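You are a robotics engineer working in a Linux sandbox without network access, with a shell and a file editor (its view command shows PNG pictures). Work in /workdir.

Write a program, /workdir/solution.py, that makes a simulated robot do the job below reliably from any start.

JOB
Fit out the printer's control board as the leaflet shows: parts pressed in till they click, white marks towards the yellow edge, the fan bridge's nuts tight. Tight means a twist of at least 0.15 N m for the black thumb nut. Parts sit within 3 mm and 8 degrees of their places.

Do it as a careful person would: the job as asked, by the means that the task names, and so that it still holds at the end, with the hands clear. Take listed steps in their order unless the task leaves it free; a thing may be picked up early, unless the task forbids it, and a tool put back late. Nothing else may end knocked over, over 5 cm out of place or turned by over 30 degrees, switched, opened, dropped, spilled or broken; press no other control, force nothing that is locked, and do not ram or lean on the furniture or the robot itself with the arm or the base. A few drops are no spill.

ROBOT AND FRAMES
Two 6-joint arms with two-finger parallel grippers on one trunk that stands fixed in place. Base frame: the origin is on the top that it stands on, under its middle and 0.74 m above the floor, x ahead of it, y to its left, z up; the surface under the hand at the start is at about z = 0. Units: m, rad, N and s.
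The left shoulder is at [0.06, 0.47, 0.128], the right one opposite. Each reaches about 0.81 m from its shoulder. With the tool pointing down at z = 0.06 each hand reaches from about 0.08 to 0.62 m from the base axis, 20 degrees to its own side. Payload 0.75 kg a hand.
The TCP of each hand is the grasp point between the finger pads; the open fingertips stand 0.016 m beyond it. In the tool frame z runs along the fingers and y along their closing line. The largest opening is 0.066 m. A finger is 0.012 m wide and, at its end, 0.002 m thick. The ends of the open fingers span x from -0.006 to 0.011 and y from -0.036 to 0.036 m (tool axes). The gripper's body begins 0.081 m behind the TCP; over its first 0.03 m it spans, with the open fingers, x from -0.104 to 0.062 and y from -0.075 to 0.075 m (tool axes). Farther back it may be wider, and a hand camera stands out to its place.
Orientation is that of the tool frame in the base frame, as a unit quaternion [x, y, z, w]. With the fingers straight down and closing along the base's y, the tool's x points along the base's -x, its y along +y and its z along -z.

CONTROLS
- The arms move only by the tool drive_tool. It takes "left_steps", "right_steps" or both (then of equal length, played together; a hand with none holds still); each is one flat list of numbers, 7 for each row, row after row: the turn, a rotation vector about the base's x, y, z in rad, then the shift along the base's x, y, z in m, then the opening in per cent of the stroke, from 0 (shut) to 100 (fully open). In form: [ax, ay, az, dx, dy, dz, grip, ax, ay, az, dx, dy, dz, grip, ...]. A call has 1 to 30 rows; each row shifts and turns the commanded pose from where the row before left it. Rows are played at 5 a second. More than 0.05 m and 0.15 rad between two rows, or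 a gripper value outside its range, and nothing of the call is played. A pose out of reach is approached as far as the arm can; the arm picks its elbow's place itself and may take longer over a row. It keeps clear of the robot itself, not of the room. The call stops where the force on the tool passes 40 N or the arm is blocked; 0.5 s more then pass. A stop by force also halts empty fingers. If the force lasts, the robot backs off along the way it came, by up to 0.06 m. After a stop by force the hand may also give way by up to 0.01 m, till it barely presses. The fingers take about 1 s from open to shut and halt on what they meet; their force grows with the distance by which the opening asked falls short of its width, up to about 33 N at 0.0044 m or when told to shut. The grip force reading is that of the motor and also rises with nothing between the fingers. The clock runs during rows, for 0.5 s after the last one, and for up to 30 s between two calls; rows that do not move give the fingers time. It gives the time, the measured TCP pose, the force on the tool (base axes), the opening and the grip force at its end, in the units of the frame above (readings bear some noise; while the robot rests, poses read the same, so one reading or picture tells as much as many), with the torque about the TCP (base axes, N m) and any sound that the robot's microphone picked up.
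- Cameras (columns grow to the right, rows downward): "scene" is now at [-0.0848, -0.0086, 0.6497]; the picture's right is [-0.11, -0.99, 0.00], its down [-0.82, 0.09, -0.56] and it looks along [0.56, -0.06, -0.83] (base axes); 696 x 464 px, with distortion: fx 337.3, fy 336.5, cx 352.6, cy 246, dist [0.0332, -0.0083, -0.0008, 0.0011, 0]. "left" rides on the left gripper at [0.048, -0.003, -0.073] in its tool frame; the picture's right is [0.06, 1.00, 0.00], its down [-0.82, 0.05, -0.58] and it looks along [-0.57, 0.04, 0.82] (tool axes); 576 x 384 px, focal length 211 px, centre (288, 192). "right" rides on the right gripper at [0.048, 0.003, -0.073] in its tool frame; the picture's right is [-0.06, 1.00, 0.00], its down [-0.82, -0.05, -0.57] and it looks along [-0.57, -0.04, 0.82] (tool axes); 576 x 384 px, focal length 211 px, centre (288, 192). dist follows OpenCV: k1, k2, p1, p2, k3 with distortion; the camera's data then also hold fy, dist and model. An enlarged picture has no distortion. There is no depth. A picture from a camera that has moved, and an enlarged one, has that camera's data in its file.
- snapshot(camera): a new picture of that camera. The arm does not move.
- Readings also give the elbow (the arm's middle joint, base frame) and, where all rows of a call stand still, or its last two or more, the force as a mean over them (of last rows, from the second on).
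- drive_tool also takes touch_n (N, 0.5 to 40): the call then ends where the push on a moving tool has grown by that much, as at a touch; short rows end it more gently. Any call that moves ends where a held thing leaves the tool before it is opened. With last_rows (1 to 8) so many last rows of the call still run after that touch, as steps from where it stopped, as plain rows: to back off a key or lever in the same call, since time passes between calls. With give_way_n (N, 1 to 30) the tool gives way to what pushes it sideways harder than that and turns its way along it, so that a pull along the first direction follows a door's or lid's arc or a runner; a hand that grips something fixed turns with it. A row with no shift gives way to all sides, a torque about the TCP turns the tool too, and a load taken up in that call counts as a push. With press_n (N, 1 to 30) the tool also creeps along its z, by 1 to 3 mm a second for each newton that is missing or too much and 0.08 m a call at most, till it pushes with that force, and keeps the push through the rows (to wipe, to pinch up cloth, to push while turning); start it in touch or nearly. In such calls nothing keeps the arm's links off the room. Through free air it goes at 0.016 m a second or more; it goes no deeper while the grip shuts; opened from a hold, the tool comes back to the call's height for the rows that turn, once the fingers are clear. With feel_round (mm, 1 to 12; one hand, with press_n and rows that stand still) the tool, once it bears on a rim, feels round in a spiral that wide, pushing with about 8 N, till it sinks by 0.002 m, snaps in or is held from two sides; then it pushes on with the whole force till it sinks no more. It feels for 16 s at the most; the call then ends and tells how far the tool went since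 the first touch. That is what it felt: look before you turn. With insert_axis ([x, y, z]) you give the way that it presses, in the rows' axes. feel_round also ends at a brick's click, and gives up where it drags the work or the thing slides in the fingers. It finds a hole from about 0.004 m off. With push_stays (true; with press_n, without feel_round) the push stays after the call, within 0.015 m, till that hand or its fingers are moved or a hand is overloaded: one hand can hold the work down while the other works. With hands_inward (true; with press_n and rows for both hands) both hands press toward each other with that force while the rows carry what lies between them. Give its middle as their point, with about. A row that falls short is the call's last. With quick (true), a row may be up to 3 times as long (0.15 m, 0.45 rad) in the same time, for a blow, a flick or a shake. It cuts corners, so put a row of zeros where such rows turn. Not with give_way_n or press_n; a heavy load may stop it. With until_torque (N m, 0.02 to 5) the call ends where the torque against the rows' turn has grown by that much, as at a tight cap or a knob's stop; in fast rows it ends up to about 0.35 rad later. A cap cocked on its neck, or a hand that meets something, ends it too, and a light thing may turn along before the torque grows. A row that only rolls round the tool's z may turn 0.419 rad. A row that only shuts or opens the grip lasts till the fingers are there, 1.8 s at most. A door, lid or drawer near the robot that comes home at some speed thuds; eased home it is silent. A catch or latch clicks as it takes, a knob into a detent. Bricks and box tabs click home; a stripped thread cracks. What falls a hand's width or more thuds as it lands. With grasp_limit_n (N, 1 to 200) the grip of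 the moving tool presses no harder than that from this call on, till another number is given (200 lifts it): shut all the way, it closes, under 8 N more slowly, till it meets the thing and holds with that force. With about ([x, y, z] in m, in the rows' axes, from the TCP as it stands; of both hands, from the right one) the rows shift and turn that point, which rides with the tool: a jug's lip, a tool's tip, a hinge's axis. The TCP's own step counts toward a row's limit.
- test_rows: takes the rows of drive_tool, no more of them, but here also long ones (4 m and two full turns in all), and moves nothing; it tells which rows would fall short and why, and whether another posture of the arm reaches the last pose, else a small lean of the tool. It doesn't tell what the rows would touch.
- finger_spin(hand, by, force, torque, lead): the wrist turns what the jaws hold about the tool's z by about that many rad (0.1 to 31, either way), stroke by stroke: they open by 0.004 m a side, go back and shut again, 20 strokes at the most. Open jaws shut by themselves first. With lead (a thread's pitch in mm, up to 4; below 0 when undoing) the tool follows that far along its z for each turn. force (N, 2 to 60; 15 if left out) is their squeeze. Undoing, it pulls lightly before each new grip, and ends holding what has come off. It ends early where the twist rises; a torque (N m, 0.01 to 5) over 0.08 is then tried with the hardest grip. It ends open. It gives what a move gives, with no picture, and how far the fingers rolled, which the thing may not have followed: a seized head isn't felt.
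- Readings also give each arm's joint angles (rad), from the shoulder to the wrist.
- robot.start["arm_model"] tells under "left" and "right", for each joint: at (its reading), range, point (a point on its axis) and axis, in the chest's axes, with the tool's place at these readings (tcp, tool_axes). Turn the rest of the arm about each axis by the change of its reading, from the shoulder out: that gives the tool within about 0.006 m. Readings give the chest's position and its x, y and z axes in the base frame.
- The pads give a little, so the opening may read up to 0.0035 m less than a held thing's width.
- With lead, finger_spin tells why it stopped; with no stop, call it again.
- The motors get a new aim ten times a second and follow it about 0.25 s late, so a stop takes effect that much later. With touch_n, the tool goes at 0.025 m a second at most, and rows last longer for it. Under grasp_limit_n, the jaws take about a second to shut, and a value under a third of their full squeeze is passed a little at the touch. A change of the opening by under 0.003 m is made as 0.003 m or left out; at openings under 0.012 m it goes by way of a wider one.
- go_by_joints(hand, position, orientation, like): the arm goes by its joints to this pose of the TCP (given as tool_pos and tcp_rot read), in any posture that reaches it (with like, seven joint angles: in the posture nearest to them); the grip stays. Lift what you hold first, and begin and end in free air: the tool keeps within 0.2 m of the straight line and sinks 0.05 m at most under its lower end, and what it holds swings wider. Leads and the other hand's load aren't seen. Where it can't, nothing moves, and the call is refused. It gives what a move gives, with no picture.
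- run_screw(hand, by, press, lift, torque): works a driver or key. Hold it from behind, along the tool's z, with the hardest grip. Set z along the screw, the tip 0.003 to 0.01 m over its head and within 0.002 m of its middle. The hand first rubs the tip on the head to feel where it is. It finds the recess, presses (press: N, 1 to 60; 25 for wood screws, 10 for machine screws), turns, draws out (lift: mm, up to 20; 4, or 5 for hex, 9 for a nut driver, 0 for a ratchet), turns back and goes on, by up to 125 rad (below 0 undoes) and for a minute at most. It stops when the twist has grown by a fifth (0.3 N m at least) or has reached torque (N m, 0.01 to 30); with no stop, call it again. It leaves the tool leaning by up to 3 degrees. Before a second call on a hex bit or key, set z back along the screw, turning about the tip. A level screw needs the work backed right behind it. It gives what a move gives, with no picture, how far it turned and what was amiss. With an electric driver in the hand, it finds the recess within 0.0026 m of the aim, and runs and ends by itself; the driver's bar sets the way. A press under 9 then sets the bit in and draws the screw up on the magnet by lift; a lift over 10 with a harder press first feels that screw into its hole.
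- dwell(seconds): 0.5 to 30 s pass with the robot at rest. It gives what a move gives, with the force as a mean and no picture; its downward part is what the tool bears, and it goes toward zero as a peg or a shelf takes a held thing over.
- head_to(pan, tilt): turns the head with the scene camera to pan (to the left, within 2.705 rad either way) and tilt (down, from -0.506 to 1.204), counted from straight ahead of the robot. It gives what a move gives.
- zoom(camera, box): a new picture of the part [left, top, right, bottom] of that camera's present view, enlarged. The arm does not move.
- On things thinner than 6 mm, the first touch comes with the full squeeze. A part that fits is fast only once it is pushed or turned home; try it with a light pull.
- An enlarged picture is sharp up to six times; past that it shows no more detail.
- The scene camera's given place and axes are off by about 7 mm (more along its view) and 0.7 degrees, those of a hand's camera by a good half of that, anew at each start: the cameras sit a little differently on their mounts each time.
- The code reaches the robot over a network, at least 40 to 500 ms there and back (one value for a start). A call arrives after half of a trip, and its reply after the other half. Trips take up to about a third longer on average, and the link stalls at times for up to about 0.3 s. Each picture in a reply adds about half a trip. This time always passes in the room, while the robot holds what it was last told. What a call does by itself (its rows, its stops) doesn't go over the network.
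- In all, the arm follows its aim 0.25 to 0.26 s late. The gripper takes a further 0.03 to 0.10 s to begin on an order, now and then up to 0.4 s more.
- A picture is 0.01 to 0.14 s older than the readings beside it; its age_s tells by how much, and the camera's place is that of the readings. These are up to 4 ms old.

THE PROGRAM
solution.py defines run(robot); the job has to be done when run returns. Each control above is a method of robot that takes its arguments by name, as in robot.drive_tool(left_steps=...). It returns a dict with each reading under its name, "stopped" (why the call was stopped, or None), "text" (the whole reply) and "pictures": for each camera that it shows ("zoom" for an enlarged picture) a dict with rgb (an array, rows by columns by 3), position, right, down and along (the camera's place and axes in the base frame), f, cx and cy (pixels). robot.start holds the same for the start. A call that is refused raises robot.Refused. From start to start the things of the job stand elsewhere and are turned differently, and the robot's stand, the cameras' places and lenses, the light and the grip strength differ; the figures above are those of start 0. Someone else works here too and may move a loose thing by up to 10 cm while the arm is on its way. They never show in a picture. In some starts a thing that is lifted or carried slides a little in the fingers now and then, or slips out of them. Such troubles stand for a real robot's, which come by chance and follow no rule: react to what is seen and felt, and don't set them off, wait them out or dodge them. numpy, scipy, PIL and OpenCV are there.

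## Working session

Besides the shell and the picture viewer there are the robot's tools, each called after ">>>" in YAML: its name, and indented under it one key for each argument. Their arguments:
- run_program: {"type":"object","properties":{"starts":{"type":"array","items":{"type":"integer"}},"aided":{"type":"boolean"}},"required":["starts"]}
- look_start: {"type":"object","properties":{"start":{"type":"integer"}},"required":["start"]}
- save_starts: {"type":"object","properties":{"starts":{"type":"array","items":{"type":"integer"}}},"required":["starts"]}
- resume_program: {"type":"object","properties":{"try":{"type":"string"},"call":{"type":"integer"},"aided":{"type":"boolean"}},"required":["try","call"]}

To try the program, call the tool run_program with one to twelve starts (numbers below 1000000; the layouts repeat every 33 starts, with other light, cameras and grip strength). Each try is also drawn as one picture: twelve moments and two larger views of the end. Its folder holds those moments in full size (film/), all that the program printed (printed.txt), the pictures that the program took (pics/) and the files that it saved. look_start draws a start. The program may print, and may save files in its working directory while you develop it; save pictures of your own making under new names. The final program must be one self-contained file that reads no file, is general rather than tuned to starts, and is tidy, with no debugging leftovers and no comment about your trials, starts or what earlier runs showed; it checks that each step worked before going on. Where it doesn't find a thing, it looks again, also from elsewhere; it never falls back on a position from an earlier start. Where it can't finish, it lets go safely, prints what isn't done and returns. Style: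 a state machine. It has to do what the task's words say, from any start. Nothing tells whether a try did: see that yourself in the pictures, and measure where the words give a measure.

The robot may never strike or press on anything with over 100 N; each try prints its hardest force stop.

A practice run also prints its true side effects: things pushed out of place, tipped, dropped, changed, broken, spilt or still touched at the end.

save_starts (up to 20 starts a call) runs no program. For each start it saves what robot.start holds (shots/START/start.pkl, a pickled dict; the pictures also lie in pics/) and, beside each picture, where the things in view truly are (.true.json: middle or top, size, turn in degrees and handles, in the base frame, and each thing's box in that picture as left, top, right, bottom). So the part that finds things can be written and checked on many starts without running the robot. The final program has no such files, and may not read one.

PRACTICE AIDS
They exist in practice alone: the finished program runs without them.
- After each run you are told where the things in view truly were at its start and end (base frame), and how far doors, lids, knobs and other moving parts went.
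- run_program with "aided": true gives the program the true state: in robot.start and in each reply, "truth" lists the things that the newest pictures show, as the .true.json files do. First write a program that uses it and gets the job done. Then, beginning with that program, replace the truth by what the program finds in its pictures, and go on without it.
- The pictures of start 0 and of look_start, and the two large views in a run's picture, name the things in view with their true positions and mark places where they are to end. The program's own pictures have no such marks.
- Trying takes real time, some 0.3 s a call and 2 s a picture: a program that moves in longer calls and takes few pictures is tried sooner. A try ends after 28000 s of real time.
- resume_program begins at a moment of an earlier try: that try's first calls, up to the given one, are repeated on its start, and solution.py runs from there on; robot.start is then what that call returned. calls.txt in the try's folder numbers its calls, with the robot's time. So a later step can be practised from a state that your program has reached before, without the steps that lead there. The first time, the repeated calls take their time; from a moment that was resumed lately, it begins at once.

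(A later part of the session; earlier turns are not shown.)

View /workdir/v/a.png

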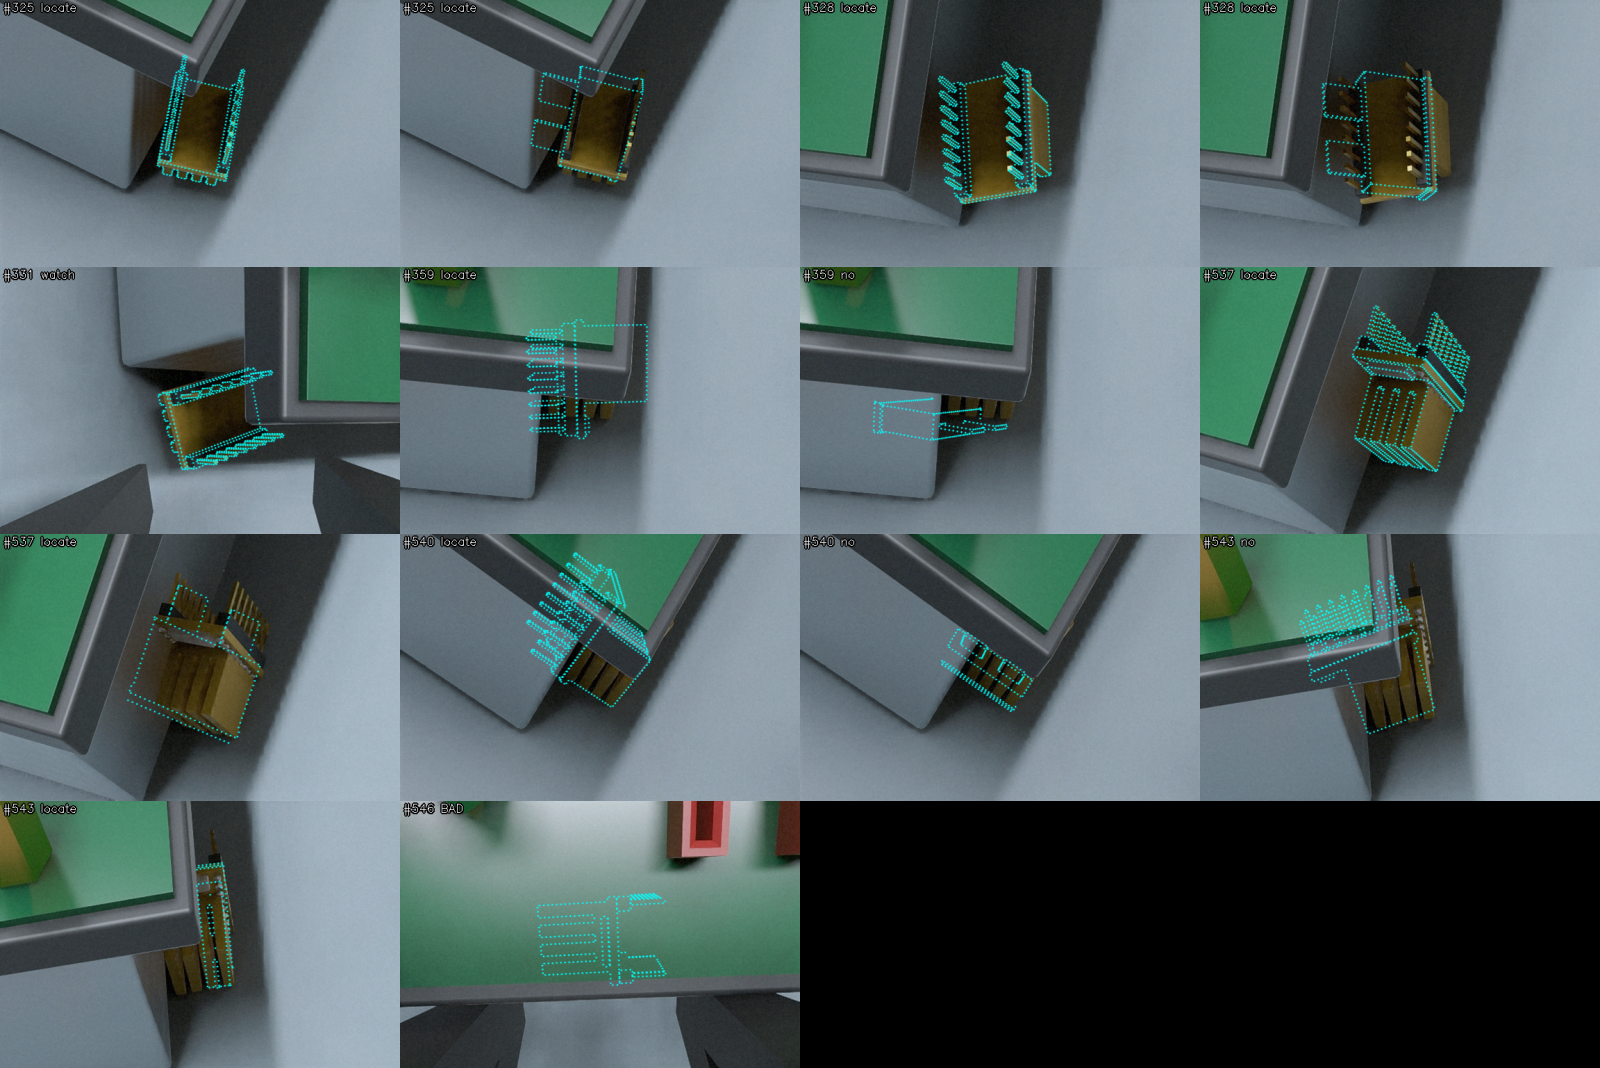

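```bash
cd /workdir && for r in runs/037_* runs/039_*; do echo "== $r $(grep -c . $r/log.txt) $(grep END $r/log.txt | cut -c1-70)"; grep -h TROUBLE $r/log.txt | sed -E 's/^\[ *([0-9]+) #[ 0-9]+\] TROUBLE /\1 /; s/the //g' | cut -c1-70 | awk '{t=$1; $1=""; if($0==p){n++} else {if(p!="") printf "%s%s%s; ", t0, p, (n>1?" x" n:""); p=$0; n=1; t0=t}} END{printf "%s%s%s\n", t0, p, (n>1?" x" n:"")}'; done
```

```text
== runs/037_start41 1153 [2604 #1301] END clicks 17 todo 0 cpu 81 mem 369
1167 stopped in row 7 (right hand): held thing left tool; commanded po; 1169 red fuse has slipped out; 1390 stopped in row 9 (right hand): held thing left tool; commanded po; 1393 yellow fuse has slipped out; 1996 stopped in row 4 (left hand): held thing left tool; commanded pos; 1998 fan bridge has slipped out; 2028 stopped in row 11 (left hand): held thing left tool; commanded po; 2031 fan bridge has slipped out; 2378 thumb nut had to be set down
== runs/037_start42 1089 [1907 #1228] END clicks 17 todo 0 cpu 71 mem 413
172 blue driver does not sit home; 933 red fuse is not where it was; 1733 thumb nut had to be set down
== runs/037_start43 1133 [2834 #1367] END clicks 17 todo 0 cpu 81 mem 435

== runs/037_start44 1254 [2446 #1517] END clicks 17 todo 0 cpu 106 mem 446
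1850 thumb nut had to be set down x10
== runs/037_start45 2571 [2746 #1842] END clicks 17 todo 1 cpu 114 mem 420
601 a pose is out of reach; 766 wireless module does not sit home; 790 stopped in row 4 (right hand): held thing left tool; commanded pos; 793 wireless module has slipped out; 994 relay does not sit home; 1123 relay is not where it was; 1579 blue fuse does not sit home x3; 2533 socket is not to be made out x2; 2689 nut is off its stud; 2704 a pose is out of reach; 2728 stopped in row 4 (left hand): arm was blocked; commanded pose is; 2733 stopped in row 5 (left hand): force on tool passed its limit at 4; 2737 stopped in row 7 (left hand): force on tool passed its limit at 4 x2
== runs/037_start46 2270 [2359 #1460] END clicks 17 todo 0 cpu 91 mem 448
291 blue driver does not sit home; 489 gold driver does not sit home; 1090 stopped in row 2 (right hand): force on tool passed its limit at; 1112 red fuse was missed; 1138 stopped in row 2 (right hand): force on tool passed its limit at; 1158 red fuse has slipped out; 1190 red fuse was missed; 2022 stopped in row 30 (right hand): held thing left tool; commanded p; 2024 thumb nut has slipped out; 2079 stopped in row 18 (right hand): held thing left tool; commanded p; 2081 thumb nut has slipped out
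== runs/037_start47 2179 
266 blue driver is not where it was; 814 processor is not as it was; 1414 stopped in row 11 (right hand): force on tool passed its limit at; 1535 stopped in row 10 (right hand): force on tool passed its limit at; 1584 stopped in row 11 (right hand): force on tool passed its limit at; 1773 red fuse was missed; 2702 nut is off its stud; 2765 stopped in row 1 (left hand): held thing left tool; commanded pos; 2768 thumb nut has slipped out; 2931 nut is off its stud; 2964 stopped in row 24 (left hand): held thing left tool; commanded po; 2967 thumb nut has slipped out; 3394 stopped in row 11 (right hand): force on tool passed its limit at
== runs/037_start48 1056 [2398 #1222] END clicks 17 todo 0 cpu 69 mem 432

== runs/039_start49 1249 [2274 #1442] END clicks 17 todo 0 cpu 78 mem 362
227 blue driver is not where it was; 670 processor is not as it was x2; 1184 red fuse had to be set down; 1659 stopped in row 23 (right hand): held thing left tool; commanded p; 1661 orange terminal block has slipped out; 2082 thumb nut had to be set down
== runs/039_start51 1058 [1829 #1201] END clicks 17 todo 0 cpu 69 mem 372
563 wireless module is not as it was; 1656 thumb nut had to be set down
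== runs/039_start52 458 [1211 #690] END clicks 3 todo 17 cpu 85 mem 294
407 stopped in row 19 (left hand): held thing left tool; commanded pos; 410 gold driver has slipped out; 487 stopped in row 3 (right hand): held thing left tool; commanded pos; 491 gold driver has slipped out; 570 gold driver was missed; 886 no gold driver is to be found; 947 gold driver is not where it was; 1203 gold driver cannot be taken as it seems to lie
== runs/039_start54 1096 [1938 #1264] END clicks 17 todo 0 cpu 72 mem 467
1058 yellow fuse is not as it was; 1680 stopped in row 3 (right hand): force on tool passed its limit at; 1702 other hand does not see thumb nut; 1727 thumb nut had to be set down
== runs/039_start55 1040 [2261 #1186] END clicks 17 todo 0 cpu 68 mem 432
646 wireless module is not where it was; 2038 thumb nut had to be set down
== runs/039_start58 1231 [2569 #1463] END clicks 17 todo 3 cpu 107 mem 356
282 blue driver does not sit home; 686 processor had to be set down; 1304 stopped in row 18 (left hand): held thing left tool; commanded po; 1306 blue fuse has slipped out; 1631 green terminal block is not as it was; 2066 fan bridge was missed x3; 2184 fan bridge is not as it was; 2201 fan bridge was missed x10
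== runs/039_start59 923 [1926 #1133] END clicks 0 todo 20 cpu 269 mem 340
54 left camera does not find board; 471 blue driver is not where it was x2; 753 blue driver is not as it was; 762 blue driver is not where it was; 1104 blue driver was missed; 1135 blue driver is not where it was x2; 1181 blue driver was missed; 1294 blue driver is not as it was; 1306 blue driver is not where it was; 1597 blue driver was missed; 1888 blue driver is not where it was; 1911 blue driver is not as it was; 1923 blue driver was missed
== runs/039_start60 1124 [1952 #1276] END clicks 17 todo 0 cpu 76 mem 410
533 processor is not as it was
```

```bash
cd /workdir && cat src/50_rig.py src/60_room.py
```

```text
# ---------------------------------------------------------------------------------------------
# The robot
# ---------------------------------------------------------------------------------------------

class Trouble(Exception):
    """A step did not work out. The graver the trouble, the more failures it counts for."""
    weight = 1


class Bump(Trouble):
    """An arm has run into something."""
    weight = 3


class Missing(Trouble):
    """A long search has found nothing."""
    weight = 7


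SAG = np.zeros(6)  # rad that each joint gives per N m of load
GAINS = np.array([43.0, 265, 227, 10, 37, 10])  # N m that each motor pulls with per rad that it is off its aim


class Camera:
    """Takes pictures. `mount` is its pose on whatever carries it."""

    def __init__(self, rig, name):
        shot = rig.robot.start["pictures"][name]
        self.rig, self.name = rig, name
        self.white = np.percentile(shot["rgb"].reshape(-1, 3), 98, axis=0)
        self.lens = Picture.of(shot, self.white)
        self.barrel = np.array(shot.get("dist", (0, 0))[:2], float)
        self.mount = self.given_mount = self.lens.camera

    @property
    def pose(self):
        return self.mount

    def snapshot(self):
        return self.develop(self.rig.ask("snapshot", camera=self.name)["pictures"][self.name])

    def close_up(self, points):
        """An enlarged picture that holds these points of the base frame."""
        seen = carry(inverse(self.pose), np.reshape(points, (-1, 3)))
        flat = seen[:, :2] / np.maximum(seen[:, 2:], 15)
        square = np.minimum((flat ** 2).sum(1, keepdims=True), 2)
        pixels = self.lens.focal * flat * (1 + self.barrel[0] * square + self.barrel[1] * square ** 2) + self.lens.centre
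        size, low, high = self.lens.size, pixels.min(0), pixels.max(0)
        half = np.ceil(size[0] * np.clip(((high - low) / size).max(), 1 / 6, 1) / 6) * np.array([3, 2])
        corner = np.round(np.clip((low + high) / 2, half, size - half) - half)
        box = [int(value) for value in (*corner, *(corner + 2 * half))]
        return self.develop(self.rig.ask("zoom", camera=self.name, box=box)["pictures"]["zoom"])

    def develop(self, shot):
        picture = Picture.of(shot, self.white)
        picture.camera = self.pose
        return picture


class Arm(Camera):
    """An arm with its camera. `motors` are its joints as read, `joints` as they truly stand."""

    def __init__(self, rig, name):
        super().__init__(rig, name)
        self.offsets = np.zeros(6)
        self.read(rig.robot.start)
        self.mount = self.given_mount = inverse(self.tool) @ self.mount
        self.aim = self.motors.copy()   # the joints that the motors pull towards
        self.command = DOWN             # the orientation that the rows have asked for so far
        self.grip = self.opening        # the opening asked for
        self.load = None                # the part that it holds, if any
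        side = np.sign(SHOULDERS[name][1])
        self.home = backward(name, pose(DOWN, (300, side * 520, 250)))

    def read(self, reply):
        self.motors = backward(self.name, pose(Rotation.from_quat(reply[self.name + "_tcp_rot"]).as_matrix(),
                                               1000 * np.array(reply[self.name + "_tool_pos"])))
        self.opening = 1000 * reply[self.name + "_opening"]
        self.force = np.array(reply.get(self.name + "_mean force", reply[self.name + "_wrist_force"]))
        self.torque = np.array(reply[self.name + "_torque"])
        self.update()

    def update(self):
        self.joints = self.motors + self.slack(self.motors)
        self.tool = forward(self.name, self.joints)

    def slack(self, joints):
        return self.offsets + SAG * gravity_loads(self.name, joints)

    @property
    def pose(self):
        return self.tool @ self.mount

    def fingers(self):
        """The fingers, with their poses in the base frame."""
        return [(shape, self.tool @ place) for shape, place in finger_places(self.opening)]

    def dead_band(self):
        """How far each joint stays behind its aim, for friction."""
        wrist = self.tool[:3, 3] - WRIST_TO_TCP * self.tool[:3, 2] - SHOULDERS[self.name]
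        return np.array([2.3, 2 + 0.022 * norm(wrist[:2]), 5.5, 3, 3, 2.3]) / 1000

    def eased(self, goal):
        """A tool pose, leaned about the fingertips as far as it takes to keep the elbow bent."""
        tips, wrist = carry(goal, TIP), carry(goal, -WRIST_TO_TCP * Z)
        span = wrist - SHOULDERS[self.name]
        axis = np.cross(unit(span), wrist - tips)
        return nudge(np.r_[unit(axis) * max(0.0, norm(span) - LONGEST_SPAN) / max(norm(axis), 100), 0, 0, 0], tips) @ goal

    def line(self, goal, stride):
        """Postures along a straight way of the fingertips to a tool pose, at most `stride` mm apart."""
        step, tips = gap(self.tool, goal, TIP), carry(self.tool, TIP)
        count = int(max(norm(step[3:]) / stride, norm(step[:3]) / 0.1)) + 1
        return backward(self.name, np.array([nudge(step * k / count, tips) @ self.tool for k in range(1, count + 1)]))


class Rig:
    """The robot's calls, with the joints' friction allowed for."""

    def __init__(self, robot):
        self.robot = robot
        self.clicks = 0
        self.arms = [Arm(self, "left"), Arm(self, "right")]
        self.scene = Camera(self, "scene")

    def other(self, arm):
        return self.arms[1 - self.arms.index(arm)]

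    def ask(self, control, **arguments):
        """Calls a control, and listens for clicks."""
        try:
            reply = getattr(self.robot, control)(**arguments)
        except self.robot.Refused as refusal:
            raise Trouble(f"{control} was refused: {refusal}") from None
        self.clicks += any("heard" in line and "snap" in line for line in reply["text"].splitlines())
        return reply

    def call(self, control, **arguments):
        """Calls a control that moves the arms."""
        reply = self.ask(control, **arguments)
        for arm in self.arms:
            arm.read(reply)
        return reply

    def rows(self, arm, steps, **options):
        """Plays steps (turn, shift in mm) of one arm's aim, with its grip as set."""
        grip = float(np.clip(100 * arm.grip / FULL_OPENING, 0, 100))
        flat = [float(value) for step in steps for value in (*step[:3], *(np.array(step[3:]) / 1000), grip)]
        reply = self.call("drive_tool", **{arm.name + "_steps": flat}, **options)
        arm.command = functools.reduce(lambda R, step: turn(step[:3]) @ R, steps, arm.command)
        measured = forward(arm.name, arm.motors)[:3, :3]
        if reply["stopped"] or "out of reach" in reply["text"] or angle_between(arm.command, measured) > 0.2:
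            arm.command = measured
        return reply

    def follow(self, arm, postures, rest=0, **options):
        """Leads an arm through these postures, one to a row. Returns the last reply."""
        band, start = arm.dead_band(), arm.motors
        last, aim, steps = start, arm.aim, []
        lead, pushed = np.clip(aim - start, -band, band), np.zeros(6, bool)
        for wanted in postures - arm.slack(postures):
            moving = np.abs(wanted - last) > 0.0006
            lead, pushed = np.where(moving, np.sign(wanted - last) * band, lead), pushed | moving
            last = np.where(moving, wanted, last)
            step = gap(forward(arm.name, aim), forward(arm.name, last + lead))
            pieces = int(max(norm(step[:3]) / 0.145, norm(step[3:]) / 48)) + 1
            steps += [step / pieces] * pieces
            aim = last + lead
        steps += [np.zeros(6)] * rest
        for first in range(0, len(steps), 30):
            reply = self.rows(arm, steps[first:first + 30], **options)
            if reply["stopped"]:
                arm.aim = arm.motors.copy()
                return reply
        arm.aim = np.where(pushed, arm.motors + lead, np.clip(aim, arm.motors - band, arm.motors + band))
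        return reply

    def lead(self, arm, postures, rest=1):
        """The same, where nothing should stop the arm."""
        stopped = self.follow(arm, postures, rest)["stopped"]
        if stopped:
            raise (Trouble if "left the tool" in stopped else Bump)(stopped)

    def move(self, arm, goal, stride=12.0, rest=1):
        """Moves the tool straight to a pose."""
        postures = arm.line(goal, stride)
        if leeway(postures).min() < -0.1 or norm(gap(forward(arm.name, postures[-1]), goal)[3:]) > 1:
            raise Trouble("a pose is out of reach")
        self.lead(arm, postures, rest)

    def settle(self, arm, goal, across=0.6, along=1.0, tries=6, points=(TIP,)):
        """Corrects the tool till some points of it are within so many mm of their goals, across and along the fingers."""
        for attempt in range(tries + 1):
            errors = np.array([gap(arm.tool, goal, point) for point in points]) @ twice(goal)
            ease = 1 + 0.15 * max(0, attempt - 2)
            if (np.hypot(*errors[:, 3:5].T).max() < across * ease and np.abs(errors[:, 5]).max() < along * ease
                    and norm(errors[0, :3]) < 1.2 * DEG):
                return True
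            if attempt == tries or attempt and arm.force[2] > 12:
                return False
            self.move(arm, goal)

    def withdraw(self, arm, way, stride=12.0):
        """Shifts the fingertips, as far as the arm reaches."""
        postures = np.clip(arm.line(arm.eased(shift(way) @ arm.tool), stride), JOINT_LOW - 0.08, JOINT_HIGH + 0.08)
        self.lead(arm, postures)

    def push(self, arm, point, forces, sways=None):
        """Presses at a point with one force after the other, a row each, while the aim sways by small moves."""
        effects, band = joint_effects(arm.name, arm.joints, point), arm.dead_band()
        aim, steps = arm.aim, []
        for force, sway in zip(forces, np.zeros((len(forces), 6)) if sways is None else sways):
            strain = effects[3:].T @ force / 1000 / GAINS
            wanted = arm.motors + strain + np.clip(2 * strain, -band, band) + np.linalg.solve(effects, sway)
            steps.append(gap(forward(arm.name, aim), forward(arm.name, wanted)))
            aim = wanted
        reply = self.rows(arm, steps)
        arm.aim = arm.motors.copy() if reply["stopped"] else aim
        return reply

    def roll(self, arm, angle, pace=0.4, **options):
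        """Turns the wrist alone, by `pace` rad a row at most. Says whether it got to the end."""
        count, axis = int(abs(angle) / pace) + 1, arm.command[:, 2]
        for rows in np.array_split(np.arange(count), (count + 29) // 30):
            if self.rows(arm, [np.r_[axis * angle / count, 0, 0, 0]] * len(rows), **options)["stopped"]:
                arm.aim = arm.motors.copy()
                return False
        arm.aim = arm.aim + angle * np.eye(6)[5]
        return True

    def relax(self, arm):
        """Takes all push off the tool."""
        step = gap(forward(arm.name, arm.aim), forward(arm.name, arm.motors))
        arm.aim = arm.motors.copy()
        self.rows(arm, [step / 2] * 2)

    def set_grip(self, arm, opening, **options):
        arm.grip = float(np.clip(opening, 0, FULL_OPENING))
        return self.rows(arm, [np.zeros(6)], **options)
# ---------------------------------------------------------------------------------------------
# Ways through the room
# ---------------------------------------------------------------------------------------------

# Balls that cover an arm: link, middle, radius.
ARM_BALLS = ([(1, (0, 0, z), 55) for z in (100, 200)] + [(2, (0, 0, z), 52) for z in (0, 70, 140)]
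             + [(2, (0, 0, z), 42) for z in (200, 250, 300)]
             + [(6, (0, 0, -150), 45), (6, (3, 0, -2), 24), (6, (2, 0, -40), 38), (6, (52, 0, -80), 22)]
             + [(6, (x, 0, -120), 36) for x in (-45, -82)] + [(6, (0, y, -92), 33) for y in (-52, 0, 52)])
LINKS = slice(0, 9)  # the balls down to the wrist

TABLE = Shape([block(3000, 3000, (-100, 0), "white")], 500)
CLUTTER = Shape([block(3000, 3000, (-100, 32), "white")], 500)
# The bench's walls and its ends, where other things are kept, in the mat's frame.
SURROUNDINGS = Shape([block((395, 600), 2000, (-63, 900), "white"), block(2000, (835, 1000), (-63, 900), "white")]
                     + [block(x, sorted((side * y, side * 900)), (-63, height - 63), "white") for side in (-1, 1)
                        for x, y, height in (((160, 400), 575, 175), ((255, 400), 450, 125), ((-150, 160), 535, 55))], 500)
MAST = Shape([column(5, 0, 50, (0, 16), "black"), block((-45, 35), 50, (0, 130), "black"),
              block((-60, 10), 44, (130, 480), "black")], 6)
HEAD = Shape([block((-160, 30), 150, (460, 760), "black"), block((-110, 30), 70, (130, 480), "black")], 50)
BASES = Shape([solid for x, y, _ in SHOULDERS.values() for solid in (
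    column(x, y, 106, (0, 22), "black"), column(x, y, 76, (22, 150), "black"), block((-130, 0), about(y, 130), (0, 60), "black"))], 6)
FITTED_BOARD = Shape([block((-70, 72), 220, (-60, 40), "metal"), block((20, 68), 220, (0, 54), "metal")], 50)
LEAFLET = Shape([(np.array([(x, y, z) for x, z in ((0, 0), (170, 300), (340, 0)) for y in (-218, 218)], float), "white", 0.0)], 8)


def arm_balls(arm, postures, opening):
    """Middles and radii of balls that cover an arm and what it holds, for an array of postures."""
    chain = links(arm.name, postures)
    balls = ARM_BALLS + [(6, (3, side * (opening / 2 + 6), z), radius) for side in (-1, 1) for z, radius in ((4, 15), (-42, 32))]
    if arm.load is not None:
        body, held = arm.load.kind.body, arm.load.place
        size = body.high - body.low
        count = int(size.max() / np.sort(size)[1] + 0.5)
        long = np.eye(3)[size.argmax()] * size.max()
        balls = balls + [(6, carry(held, body.middle + long * ((k + 0.5) / count - 0.5)), norm(size - long * (1 - 1 / count)) / 2)
                         for k in range(count)]
    middles = [chain[link][..., :3, :3] @ np.array(middle, float) + chain[link][..., :3, 3] for link, middle, _ in balls]
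    return np.stack(middles, -2), np.array([radius for _, _, radius in balls], float)


class Room:
    """Plans the arms' ways round the board, the leaflet, the camera's mast and each other."""

    def __init__(self, rig):
        self.rig = rig
        self.obstacles = [(shape, np.eye(4)) for shape in (CLUTTER, MAST, HEAD)]

    def furnish(self, board, mat, leaflet):
        self.obstacles[3:] = [(FITTED_BOARD, board), (SURROUNDINGS, mat), (LEAFLET, leaflet)]

    def clearance(self, arm, postures, alone=False, balls=slice(None)):
        """Free room round the arm, or round some of its balls, in each of these postures."""
        middles, radii = arm_balls(arm, postures, max(arm.opening, arm.grip))
        free = np.min([shape.distance(carry(inverse(place), middles)) for shape, place in self.obstacles], 0)
        near_base = np.linalg.norm(middles[..., 8:, :2] - SHOULDERS[arm.name][:2], axis=-1) - 95
        free[..., 8:] = np.minimum(free[..., 8:], np.maximum(near_base, middles[..., 8:, 2] - 330))
        if not alone:
            other = self.rig.other(arm)
            theirs, their_radii = arm_balls(other, other.joints, other.opening)
            free = np.minimum(free, (np.linalg.norm(middles[..., None, :] - theirs, axis=-1) - their_radii).min(-1))
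        return (free - radii)[..., balls].min(-1)

    @staticmethod
    def leg(arm, start, end):
        """Postures from one to another, a row apart, slower at both ends."""
        probe = forward(arm.name, np.linspace(start, end, 9))
        steps = np.array([gap(a, b) for a, b in zip(probe, probe[1:])])
        rows = 8 * max(np.linalg.norm(steps[:, :3], axis=1).max() / 0.135, np.linalg.norm(steps[:, 3:], axis=1).max() / 40,
                       np.abs(end - start).max() / 8 / 0.2)
        pace = np.r_[0.5, np.ones(int(rows)), 0.5, 0.2]
        return start + np.outer(np.cumsum(pace) / pace.sum(), end - start)

    def is_free(self, arm, start, end, room):
        """Whether the way keeps so much room, or at least gains room as it leaves its ends."""
        count = int(np.abs(end - start) @ [14, 14, 10, 6, 6, 4]) + 3
        free = self.clearance(arm, np.linspace(start, end, count))
        gain = room / 8 * np.arange(count) - 2
        return bool((free >= np.minimum(room, np.minimum(free[0] + gain, free[-1] + gain[::-1]))).all())

    def route(self, arm, goal):
        """The postures to pass on the way to a goal, ending with it. Free ways are grown from both ends till they meet."""
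        start = arm.joints
        if self.is_free(arm, start, goal, 20):
            return [goal]

        def length(*postures):
            return sum(np.linalg.norm((a - b) * [3, 3, 2.5, 1, 1, 0.7], axis=-1) for a, b in zip(postures, postures[1:]))

        raised = [backward(arm.name, shift(lift * Z - back * T[:3, 2]) @ T) for T in forward(arm.name, [start, goal])
                  for lift, back in ((50, 0), (0, 60), (110, 0), (60, 60), (170, 0))]
        seeds = [a + (b - a) * share for a, b in ((start, goal), (arm.home, goal), (arm.home, start)) for share in (0.3, 0.7)]
        trees = [[start]], [[goal]]
        for room in (20, 20, 18, 16, 14, 12, 10, 8):
            stops = np.vstack(raised + [arm.home] + [seed + RANDOM.normal(size=(20, 6)) * [0.2, 0.25, 0.3, 0.3, 0.3, 0.3] for seed in seeds])
            stops = stops[(leeway(stops) > 0) & (stops[:, 2] > 0.45) & (self.clearance(arm, stops) > room)]
            for stop in stops[np.argsort(length(start, stops, goal))]:
                links_to = [[tree[0]] + sorted(tree[1:], key=lambda way: length(way[-1], stop))[:2] for tree in trees]
                there, back = (next((way for way in ways if self.is_free(arm, way[-1], stop, room)), None) for ways in links_to)
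                if there and back:
                    return self.shortened(arm, there + [stop] + back[::-1], room)
                for tree, way in zip(trees, (there, back)):
                    tree += [way + [stop]] if way else []
            seeds = [tree[k][-1] for tree in trees for k in RANDOM.integers(len(tree), size=6 if len(tree) == min(map(len, trees)) else 2)]
        raise Trouble("there is no free way")

    def shortened(self, arm, way, room):
        """The stops of a way that cannot be left out, after its first."""
        onward = next((k for k in range(len(way) - 1, 1, -1) if self.is_free(arm, way[0], way[k], room)), 1)
        return [way[onward]] + (self.shortened(arm, way[onward:], room) if onward < len(way) - 1 else [])

    def travel(self, arm, goal):
        """Takes the arm to a posture."""
        for _ in range(2):
            stops = [arm.joints] + self.route(arm, goal)
            self.rig.lead(arm, np.vstack([self.leg(arm, a, b) for a, b in zip(stops, stops[1:])]))
            if norm(gap(arm.tool, forward(arm.name, goal))[3:]) < 25 and np.abs(arm.joints - goal).max() < 0.5:
                return
        raise Trouble("the arm did not get there")

    def approach(self, arm, goal, *offsets):
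        """Travels to the first reachable one of some offsets from a tool pose, and goes on straight from there."""
        for offset in offsets:
            stop = backward(arm.name, shift(offset) @ goal)
            if leeway(stop) > 0.03 and stop[2] > 0.42:
                self.travel(arm, stop)
                return self.rig.move(arm, goal)
        self.travel(arm, backward(arm.name, goal))
```

```bash
cd /workdir && cat src/35_things.py; cat src/65_spots.py
```

```text
# ---------------------------------------------------------------------------------------------
# The things of the job, as the leaflet shows them
# ---------------------------------------------------------------------------------------------
# The board's frame has its origin in the middle of its top, x away from the yellow edge and y to the left.
# A part's frame is parallel to that when the part is fitted, with its origin on the socket's mouth.

HALF_TURN = pose(turn(np.pi * Z))


@dataclass
class Grip:
    """Two parallel faces to pinch: the closing axis, and the box between them."""
    axis: int
    low: tuple
    high: tuple
    cost: float = 0.0


@dataclass(eq=False)
class Kind:
    name: str
    colour: str
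    shape: Shape        # how it looks
    body: Shape         # the room that it takes
    grips: list
    symmetry: list
    top: tuple = None   # where a fingertip presses it home
    flip: np.ndarray = None  # a turn after which it looks nearly, but not quite, the same

    @property
    def stem(self):
        """How far it reaches into its socket."""
        return -self.shape.low[2]

    @property
    def makeshifts(self):
        """A pinch from end to end, to fetch out a part that cannot be taken by its sides."""
        low, high = self.grips[0].low, self.grips[0].high
        return [Grip(2, (*low[:2], -self.stem), (*high[:2], self.top[2]), 2.0)] if self.top else []


def header(axis, count, apart):
    """Two rows of pins along the x or y axis, each in a black strip."""
    def oriented(along, across, z, colour):
        return block(*((along, across) if axis == 0 else (across, along)), z, colour)

    solids = []
    for row in (-apart / 2, apart / 2):
        solids.append(oriented(2.54 * count - 0.05, about(row, 2.4), (0, 2.4), "black"))
        solids += [oriented(about(2.54 * (k - (count - 1) / 2), 0.64), about(row, 0.64), (-6.05, 0), "gold")
                   for k in range(count)]
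    return solids


def driver(colour):
    card, sink = block(21.45, 15.45, (2.4, 4.1), colour, 0.3), (-4.15, 9.75)
    looks = [card, block(sink, 12.9, (4.1, 6.5), colour), block((-10, -6.6), 8.8, (4.1, 5.25), "white")]
    looks += [block(sink, about(3.567 * (k - 1.5), 2.2), (6.5, 16.9), colour) for k in range(4)]
    body = [block(21.45, 15.45, (0, 4.1), colour), block(sink, 12.9, (4.1, 16.9), colour),
            block(18.5, 13.4, (-6.05, 0), colour)]
    grips = [Grip(1, (-4.15, -6.45, 7), (9.75, 6.45, 16.9)), Grip(0, (-4.15, -6.45, 7), (9.75, 6.45, 16.9), 0.3),
             Grip(0, (-10.7, -7.7, 0.5), (10.7, 7.7, 4.1), 0.2), Grip(1, (-10.7, -7.7, 0.5), (10.7, 7.7, 4.1), 0.2)]
    return Kind(f"{colour} driver", colour, Shape(looks + header(0, 8, 12.7), 0.8), Shape(body, 2), grips,
                [np.eye(4)], (1, 0, 16.9), HALF_TURN)


def module(name, colour, length, pins, fittings):
    looks = [block(20.6, length, (2.4, 4), colour, 0.3), block((-7.2, -3.8), 16, (4, 5.5), "white")]
    body = [block(20.6, length, (0, 4), colour), block(12, 11, (4, 7), colour),
            block(15.9, 2.54 * pins - 1.9, (-6.05, 0), colour)]
    box = (-10.3, -length / 2, 0.5), (10.3, length / 2, 4)
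    return Kind(name, colour, Shape(looks + fittings + header(1, pins, 15.24), 0.8), Shape(body, 2),
                [Grip(0, *box, 0.2), Grip(1, *box)], [np.eye(4)], (0, 0, 7), HALF_TURN)


def relay():
    case = block(16, 22, (0, 24), "black", 0.9)
    blades = [block(7, about(y, 1), (-8.3, 0), "gold") for y in (-6.1, 6.1)]
    label, box = block(8, 14, (23.9, 24.1), "metal"), ((-8, -11, 0), (8, 11, 24))
    return Kind("relay", "black", Shape([case, label] + blades, 0.8), Shape([case, block(7, 13.2, (-8.3, 0), "gold")], 2),
                [Grip(0, *box), Grip(1, *box)], [np.eye(4), HALF_TURN], (0, 0, 24))


def fuse(name, colour):
    looks = [block(18.9, 4.6, (0, 11.05), colour, 0.5), block(19.4, 5.3, (11.05, 12.55), colour, 0.4)]
    looks += [block(about(x, 5.2), 0.7, (-6.65, 0), "metal") for x in (-4.7, 4.7)]
    body = [block(19, 5, (0, 12.55), colour), block(14.6, 0.7, (-6.65, 0), colour)]
    box = (-9.5, -2.5, 0), (9.5, 2.5, 12.55)
    return Kind(f"{name} fuse", colour, Shape(looks, 0.8), Shape(body, 2), [Grip(0, *box), Grip(1, *box)],
                [np.eye(4), HALF_TURN], (0, 0, 12.55))


def terminal_block(colour, ways):
    width = 7.6 * ways - 0.2
    body = [block(12.8, width, (0, 14.9), colour, 0.6), block(6.9, width - 4, (-8, 0), colour, 0.5)]
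    looks = [block((-6.3, -2.7), width - 2.6, (14.9, 15.9), "white")]
    for y in 7.6 * (np.arange(ways) - (ways - 1) / 2):
        looks += [column(2, y, 2.3, (14.8, 15.1), "metal", 10), block((-6.6, -6), about(y, 4.2), (3, 7.4), "black")]
    box = (-6.4, -width / 2, 0), (6.4, width / 2, 14.9)
    return Kind(f"{colour} terminal block", colour, Shape(body + looks, 0.8), Shape(body, 2),
                [Grip(0, *box), Grip(1, *box)], [np.eye(4)], (0, 0, 14.9), HALF_TURN)


def stick():
    solids = [block(17, 7.6, (0, 31.5), "teal", 1.6), block(8.4, 2.5, (-6.5, 0), "metal", 0.5)]
    box = (-8.5, -3.8, 1), (8.5, 3.8, 30.5)
    return Kind("stick", "teal", Shape(solids, 0.8), Shape(solids, 2), [Grip(0, *box), Grip(1, *box)],
                [np.eye(4), HALF_TURN], (0, 0, 31.5))


def bridge():
    solids = [block(46, 216, (0, 4), "white")] + [block(40, about(y, 40), (4, 14), "black", 0.3) for y in (-30, 30)]
    marks = [column(0, y, 8, (14, 14.1), "white") for y in (-30, 30)] + [column(0, y, 3.3, (4, 4.1), "metal") for y in (-95, 95)]
    grips = [Grip(0, (-20, low, 4), (20, low + 14, 14)) for low in (-24, 10)]
    return Kind("fan bridge", "black", Shape(solids + marks, 1.5), Shape(solids, 4), grips, [np.eye(4), HALF_TURN])


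def thumb_nut():
    section = [(x, y, z) for y in (-2.3, 2.3) for z, reach in ((2.4, 11.8), (12.6, 11.8), (14, 10.2)) for x in (-reach, reach)]
    ribs = [(np.array(section) @ turn(k * np.pi / 5 * Z).T, "black", 0.0) for k in range(5)]
    core, body = ((np.vstack([column(0, 0, 7.2, (0,), "", 20)[0], column(0, 0, radius, (foot, 14), "", 20)[0]]), "black", 0.0)
                  for radius, foot in ((10.5, 1.7), (11.9, 2.4)))
    rings = [column(0, 0, 6, (13, 14.05), "gold", 20), column(0, 0, 3.9, (-0.1, 14.1), "black", 10)]
    return Kind("thumb nut", "black", Shape(ribs + [core] + rings, 1.0), Shape([body], 3),
                [Grip(1, (-4, -11.9, 2.4), (4, 11.9, 12.6)), Grip(2, (-7, -7, 0), (7, 7, 14), 0.3)],
                [pose(turn(k * np.pi / 5 * Z)) for k in range(10)], flip=pose(turn(np.pi * X), 15 * Z))


DRIVERS = {colour: driver(colour) for colour in ("blue", "gold", "red")}
PROCESSOR = module("processor", "blue", 43.6, 16, [block(11.8, 10.8, (4, 7.05), "black"),
                                                   block(8.4, (14.5, 21.3), (4, 7.05), "metal", 0.3),
                                                   block(8.6, about(-14, 3.5), (4, 6.1), "metal", 0.5)])
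WIRELESS = module("wireless module", "purple", 25.8, 9, [block(12, 11, (4, 7), "metal", 0.3)])
STICK, RELAY, BRIDGE, NUT = stick(), relay(), bridge(), thumb_nut()
FUSES = [fuse("red", "red"), fuse("blue", "blue"), fuse("yellow", "gold")]
GREEN_BLOCK, ORANGE_BLOCK = terminal_block("green", 2), terminal_block("orange", 3)

BOARD_HEIGHT = 63.0
STUD = 12.0     # length of the threaded studs on the posts
STUD_END = 8.0  # and what stands out of the bridge
POSTS = [np.array([44.0, y, 33.0]) for y in (95, -95)]


def board_shapes():
    """The board as it looks, the room that it takes on its power supply, and the fittings on it."""
    def socket(x, y, depth, width, height, colour):
        return block(about(x, depth), about(y, width), (0, height), colour)

    sockets = [socket(44, 32 * k + row, 22.24, 4.85, 8.34, colour) for row in (-6.35, 6.35)
               for k, colour in zip(range(2, -3, -1), ("blue", "blue", "gold", "gold", "red"))]
    sockets += [socket(row, y, 4.75, length, 7.91, "black") for row in (-7.6, 7.6) for y, length in ((48, 42.35), (-3, 24.58))]
    sockets += [socket(0, y, 18, 24, 9.67, "white") for y in (-44, -81)] + [socket(0, 92, 12.43, 6.7, 8.64, "metal")]
    sockets += [socket(-44, y, 20.82, 7.51, 8.59, "black") for y in (90, 68, 46)]
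    sockets += [socket(-44, y, 11.48, width, 9.13, "black") for y, width in ((16, 15.74), (-13, 15.74), (-47, 23.34), (-84, 23.34))]
    posts = [solid for x, y, top in POSTS for solid in (column(x, y, 6, (0, top), "metal", 6),
                                                        column(x, y, 2.96, (top, top + STUD), "metal", 16))]
    plate = [block((-61.1, 69.7), 211.8, (-2.5, 0), "board"), block((-61.1, 71.5), 217.6, (-5, -2.49), "black"),
             block((-68.4, -61.1), 217.6, (-9.7, 0), "gold")]
    supply = block((-68.4, 71.5), 217.6, (-BOARD_HEIGHT, 0), "metal")
    return Shape(plate + sockets + posts, 2), Shape([supply] + sockets + posts, 3), Shape(plate[2:] + sockets + posts, 20)


BOARD, BOARD_BODY, FITTINGS = board_shapes()
BRIDGE_SEAT = np.array([44.0, 0.0, 33.0])
BRIDGED_BOARD = Shape(BOARD.solids + [(corners + BRIDGE_SEAT, *rest) for corners, *rest in BRIDGE.shape.solids[:-2]], 2)
SUPPLY = Shape([block((-61, 65), 207, (-BOARD_HEIGHT, -5), "metal")], 50)
MAT = Shape([block((-143, 141), 732, (-BOARD_HEIGHT, 8 - BOARD_HEIGHT), "white")], 3)
HOLDERS = Shape([block(about(-91.8, 25.5), about(y, 12.3), (-55, -49), "white") for y in (-156, -196, -236)]
                + [block(about(-31.5, 18.4), about(y, width), (-55, -47.3), "white")
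                   for y, width in ((-156, 22.5), (-211, 22.5), (-266, 30.4), (-321, 30.4))]
                + [block(about(-90, 19.6), about(-301, 13.7), (-55, -48.5), "white")], 3)

# What goes where, in the leaflet's order.
PLAN = ([(DRIVERS[colour], (44, y, 8.34)) for colour, y in zip(("blue", "blue", "gold", "gold", "red"), range(64, -65, -32))]
        + [(PROCESSOR, (0, 48, 7.91)), (WIRELESS, (0, -3, 7.91))]
        + [(STICK, (0, 92, 8.64)), (RELAY, (0, -44, 9.67)), (RELAY, (0, -81, 9.67))]
        + [(kind, (-44, y, 8.59)) for kind, y in zip(FUSES, (90, 68, 46))]
        + [(kind, (-44, y, 9.13)) for kind, y in ((GREEN_BLOCK, 16), (GREEN_BLOCK, -13), (ORANGE_BLOCK, -47), (ORANGE_BLOCK, -84))]
        + [(BRIDGE, BRIDGE_SEAT)] + [(NUT, post + 4 * Z) for post in POSTS])


# ---------------------------------------------------------------------------------------------
# The gripper
# ---------------------------------------------------------------------------------------------

TIP = np.array([3.2, 0.0, 16.0])  # middle of the fingertips, in the tool's frame
FULL_OPENING = 66.0


def finger(side):
    """One finger of the shut gripper, as two solids between sections (z, x from, x to, y from, y to)."""
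    tip, waist = (16, -1.8, 8.2, 0, 1.6), (-24, -16.2, 16.7, 4.05, 18.8)
    rear = [waist, (-45, -24, 29, 6, 28), (-54, -27, 31, 7, 28), (-63, -24, 26, 7.9, 28)]
    return [(np.array([[x, side * y, z] for z, *span in sections for x in span[:2] for y in span[2:]], float), "black", 0.0)
            for sections in ([tip, waist], rear)]


FINGERS = {side: Shape(finger(side), 2) for side in (-1, 1)}
PALM = Shape([block((-22, 24), 150, (-111, -80), "black"), block((-22, 24), 122, (-80, -63), "black"),
              block((22, 70), 22, (-94, -68), "black"), block((-112, -22), 50, (-150, -92), "black"),
              block((-30, 26), 72, (-200, -111), "black")], 8)


def finger_ends(opening):
    """The wedges in which both fingers end, as one shape."""
    return Shape([(finger(side)[0][0] + side * opening / 2 * Y, "black", 0.0) for side in (-1, 1)], 0.7)


def finger_places(opening):
    """Both fingers with their poses in the tool's frame."""
    return [(shape, shift(side * opening / 2 * Y)) for side, shape in FINGERS.items()]
# ---------------------------------------------------------------------------------------------
# Patches of colour
# ---------------------------------------------------------------------------------------------

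PART_COLOURS = sorted({kind.colour for kind, _ in PLAN})
# Least width, least area and greatest length of a patch, for the colours that the bench itself has.
PATCH_SIZES = {"black": (6, 90, 130), "gold": (3, 25, 65), "orange": (3, 25, 65), "green": (3, 25, 65)}
BENCH_LOW, BENCH_HIGH = np.array([-60.0, -760.0]), np.array([700.0, 760.0])  # where parts are sought


@dataclass(eq=False)
class Spot:
    """A patch of colour that may be a part."""
    colour: str
    at: np.ndarray
    area: float


def over_board(board, point):
    return bool((np.abs(carry(inverse(board), point)[:2]) < (70, 109)).all())


def on_plane(picture, pixel, height):
    """The point at this height that a pixel shows."""
    ray, eye = picture.ray(pixel) @ picture.camera[:3, :3].T, picture.camera[:3, 3]
    return eye + ray * ((height - eye[2]) / np.minimum(ray[..., 2:], -0.05))


def outlines(picture, things):
    """Mask of the pixels that these things, with their poses in the base frame, cover."""
    mask = np.zeros(picture.size[::-1], "u1")
    for shape, place in things:
        for corners, _, _ in shape.solids:
            seen = carry(inverse(picture.camera) @ place, corners)
            ahead, behind = seen[seen[:, 2] > 5], seen[seen[:, 2] <= 5]
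            if len(ahead):
                cuts = [a + (b - a) * (a[2] - 5) / (a[2] - b[2]) for a in ahead for b in behind]
                pixels = np.clip(picture.project(np.vstack([ahead] + cuts)), -30000, 30000)
                cv2.fillConvexPoly(mask, cv2.convexHull(np.round(pixels).astype(np.int32)), 1)
    return mask


def find_spots(picture, known, board, mat):
    """The patches of the parts' colours in a picture, but for the things known to be there."""
    rim = np.array([(u, v) for u in np.linspace(0, 1, 5) for v in np.linspace(0, 1, 5)]) * picture.size
    footprint, eye = on_plane(picture, rim, 10)[:, :2], picture.camera[:3, 3]
    low, high = np.maximum(footprint.min(0), BENCH_LOW), np.minimum(footprint.max(0), BENCH_HIGH)
    if (high - low).min() < 30:
        return []
    grid = np.stack(np.meshgrid(np.arange(low[0], high[0]), np.arange(low[1], high[1]), [10.0]), -1)[:, :, 0]
    seen = carry(inverse(picture.camera), grid)
    pixels = picture.project(seen).astype("f")
    from_above = cv2.remap(cv2.blur(picture.rgb, (2, 2)), pixels, None, cv2.INTER_LINEAR, borderMode=cv2.BORDER_REPLICATE)
    covered = cv2.remap(outlines(picture, known) | (picture.rgb.max(2) == 0), pixels, None, cv2.INTER_NEAREST)
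    usable = picture.shows(seen) & (seen[..., 2] < 2.5 * picture.focal) & (cv2.dilate(covered, np.ones((5, 5))) == 0)
    tone = np.clip(np.sqrt(from_above) * 230, 0, 255).astype("u1")
    stands_out = usable & (cv2.absdiff(tone, cv2.medianBlur(tone, 71)).max(2) > 22)
    likeness, spots = colour_maps(from_above), []
    for colour in PART_COLOURS:
        mask = (stands_out & (likeness[COLOURS.index(colour)] > 0.5)).astype("u1")
        thinnest, smallest, longest = PATCH_SIZES.get(colour, (2, 15, 65))
        mask = cv2.morphologyEx(mask, cv2.MORPH_CLOSE, np.ones((3, 3)))
        mask = cv2.morphologyEx(mask, cv2.MORPH_OPEN, np.ones((thinnest, thinnest)))
        _, _, stats, middles = cv2.connectedComponentsWithStats(mask)
        share = cv2.blur(likeness[COLOURS.index(colour)] * usable, (61, 61))
        for (_, _, width, height, area), middle in zip(stats[1:], middles[1:]):
            sprawling = colour == "gold" and share[int(middle[1]), int(middle[0])] > 0.45
            if area > smallest and max(width, height) < longest and not sprawling:
                at = np.r_[low + middle, 10.0]
                higher = eye + (at - eye) * (eye[2] - BOARD_HEIGHT - 8) / (eye[2] - 10)
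                start, end = carry(inverse(board), [eye, at])
                if over_board(board, higher):
                    spots.append(Spot(colour, higher, float(area)))
                elif SURROUNDINGS.distance(carry(inverse(mat), at)) > 0 and SUPPLY.cast(start, (end - start)[None])[0][0] > 1:
                    spots.append(Spot(colour, at, float(area)))
    return spots
```

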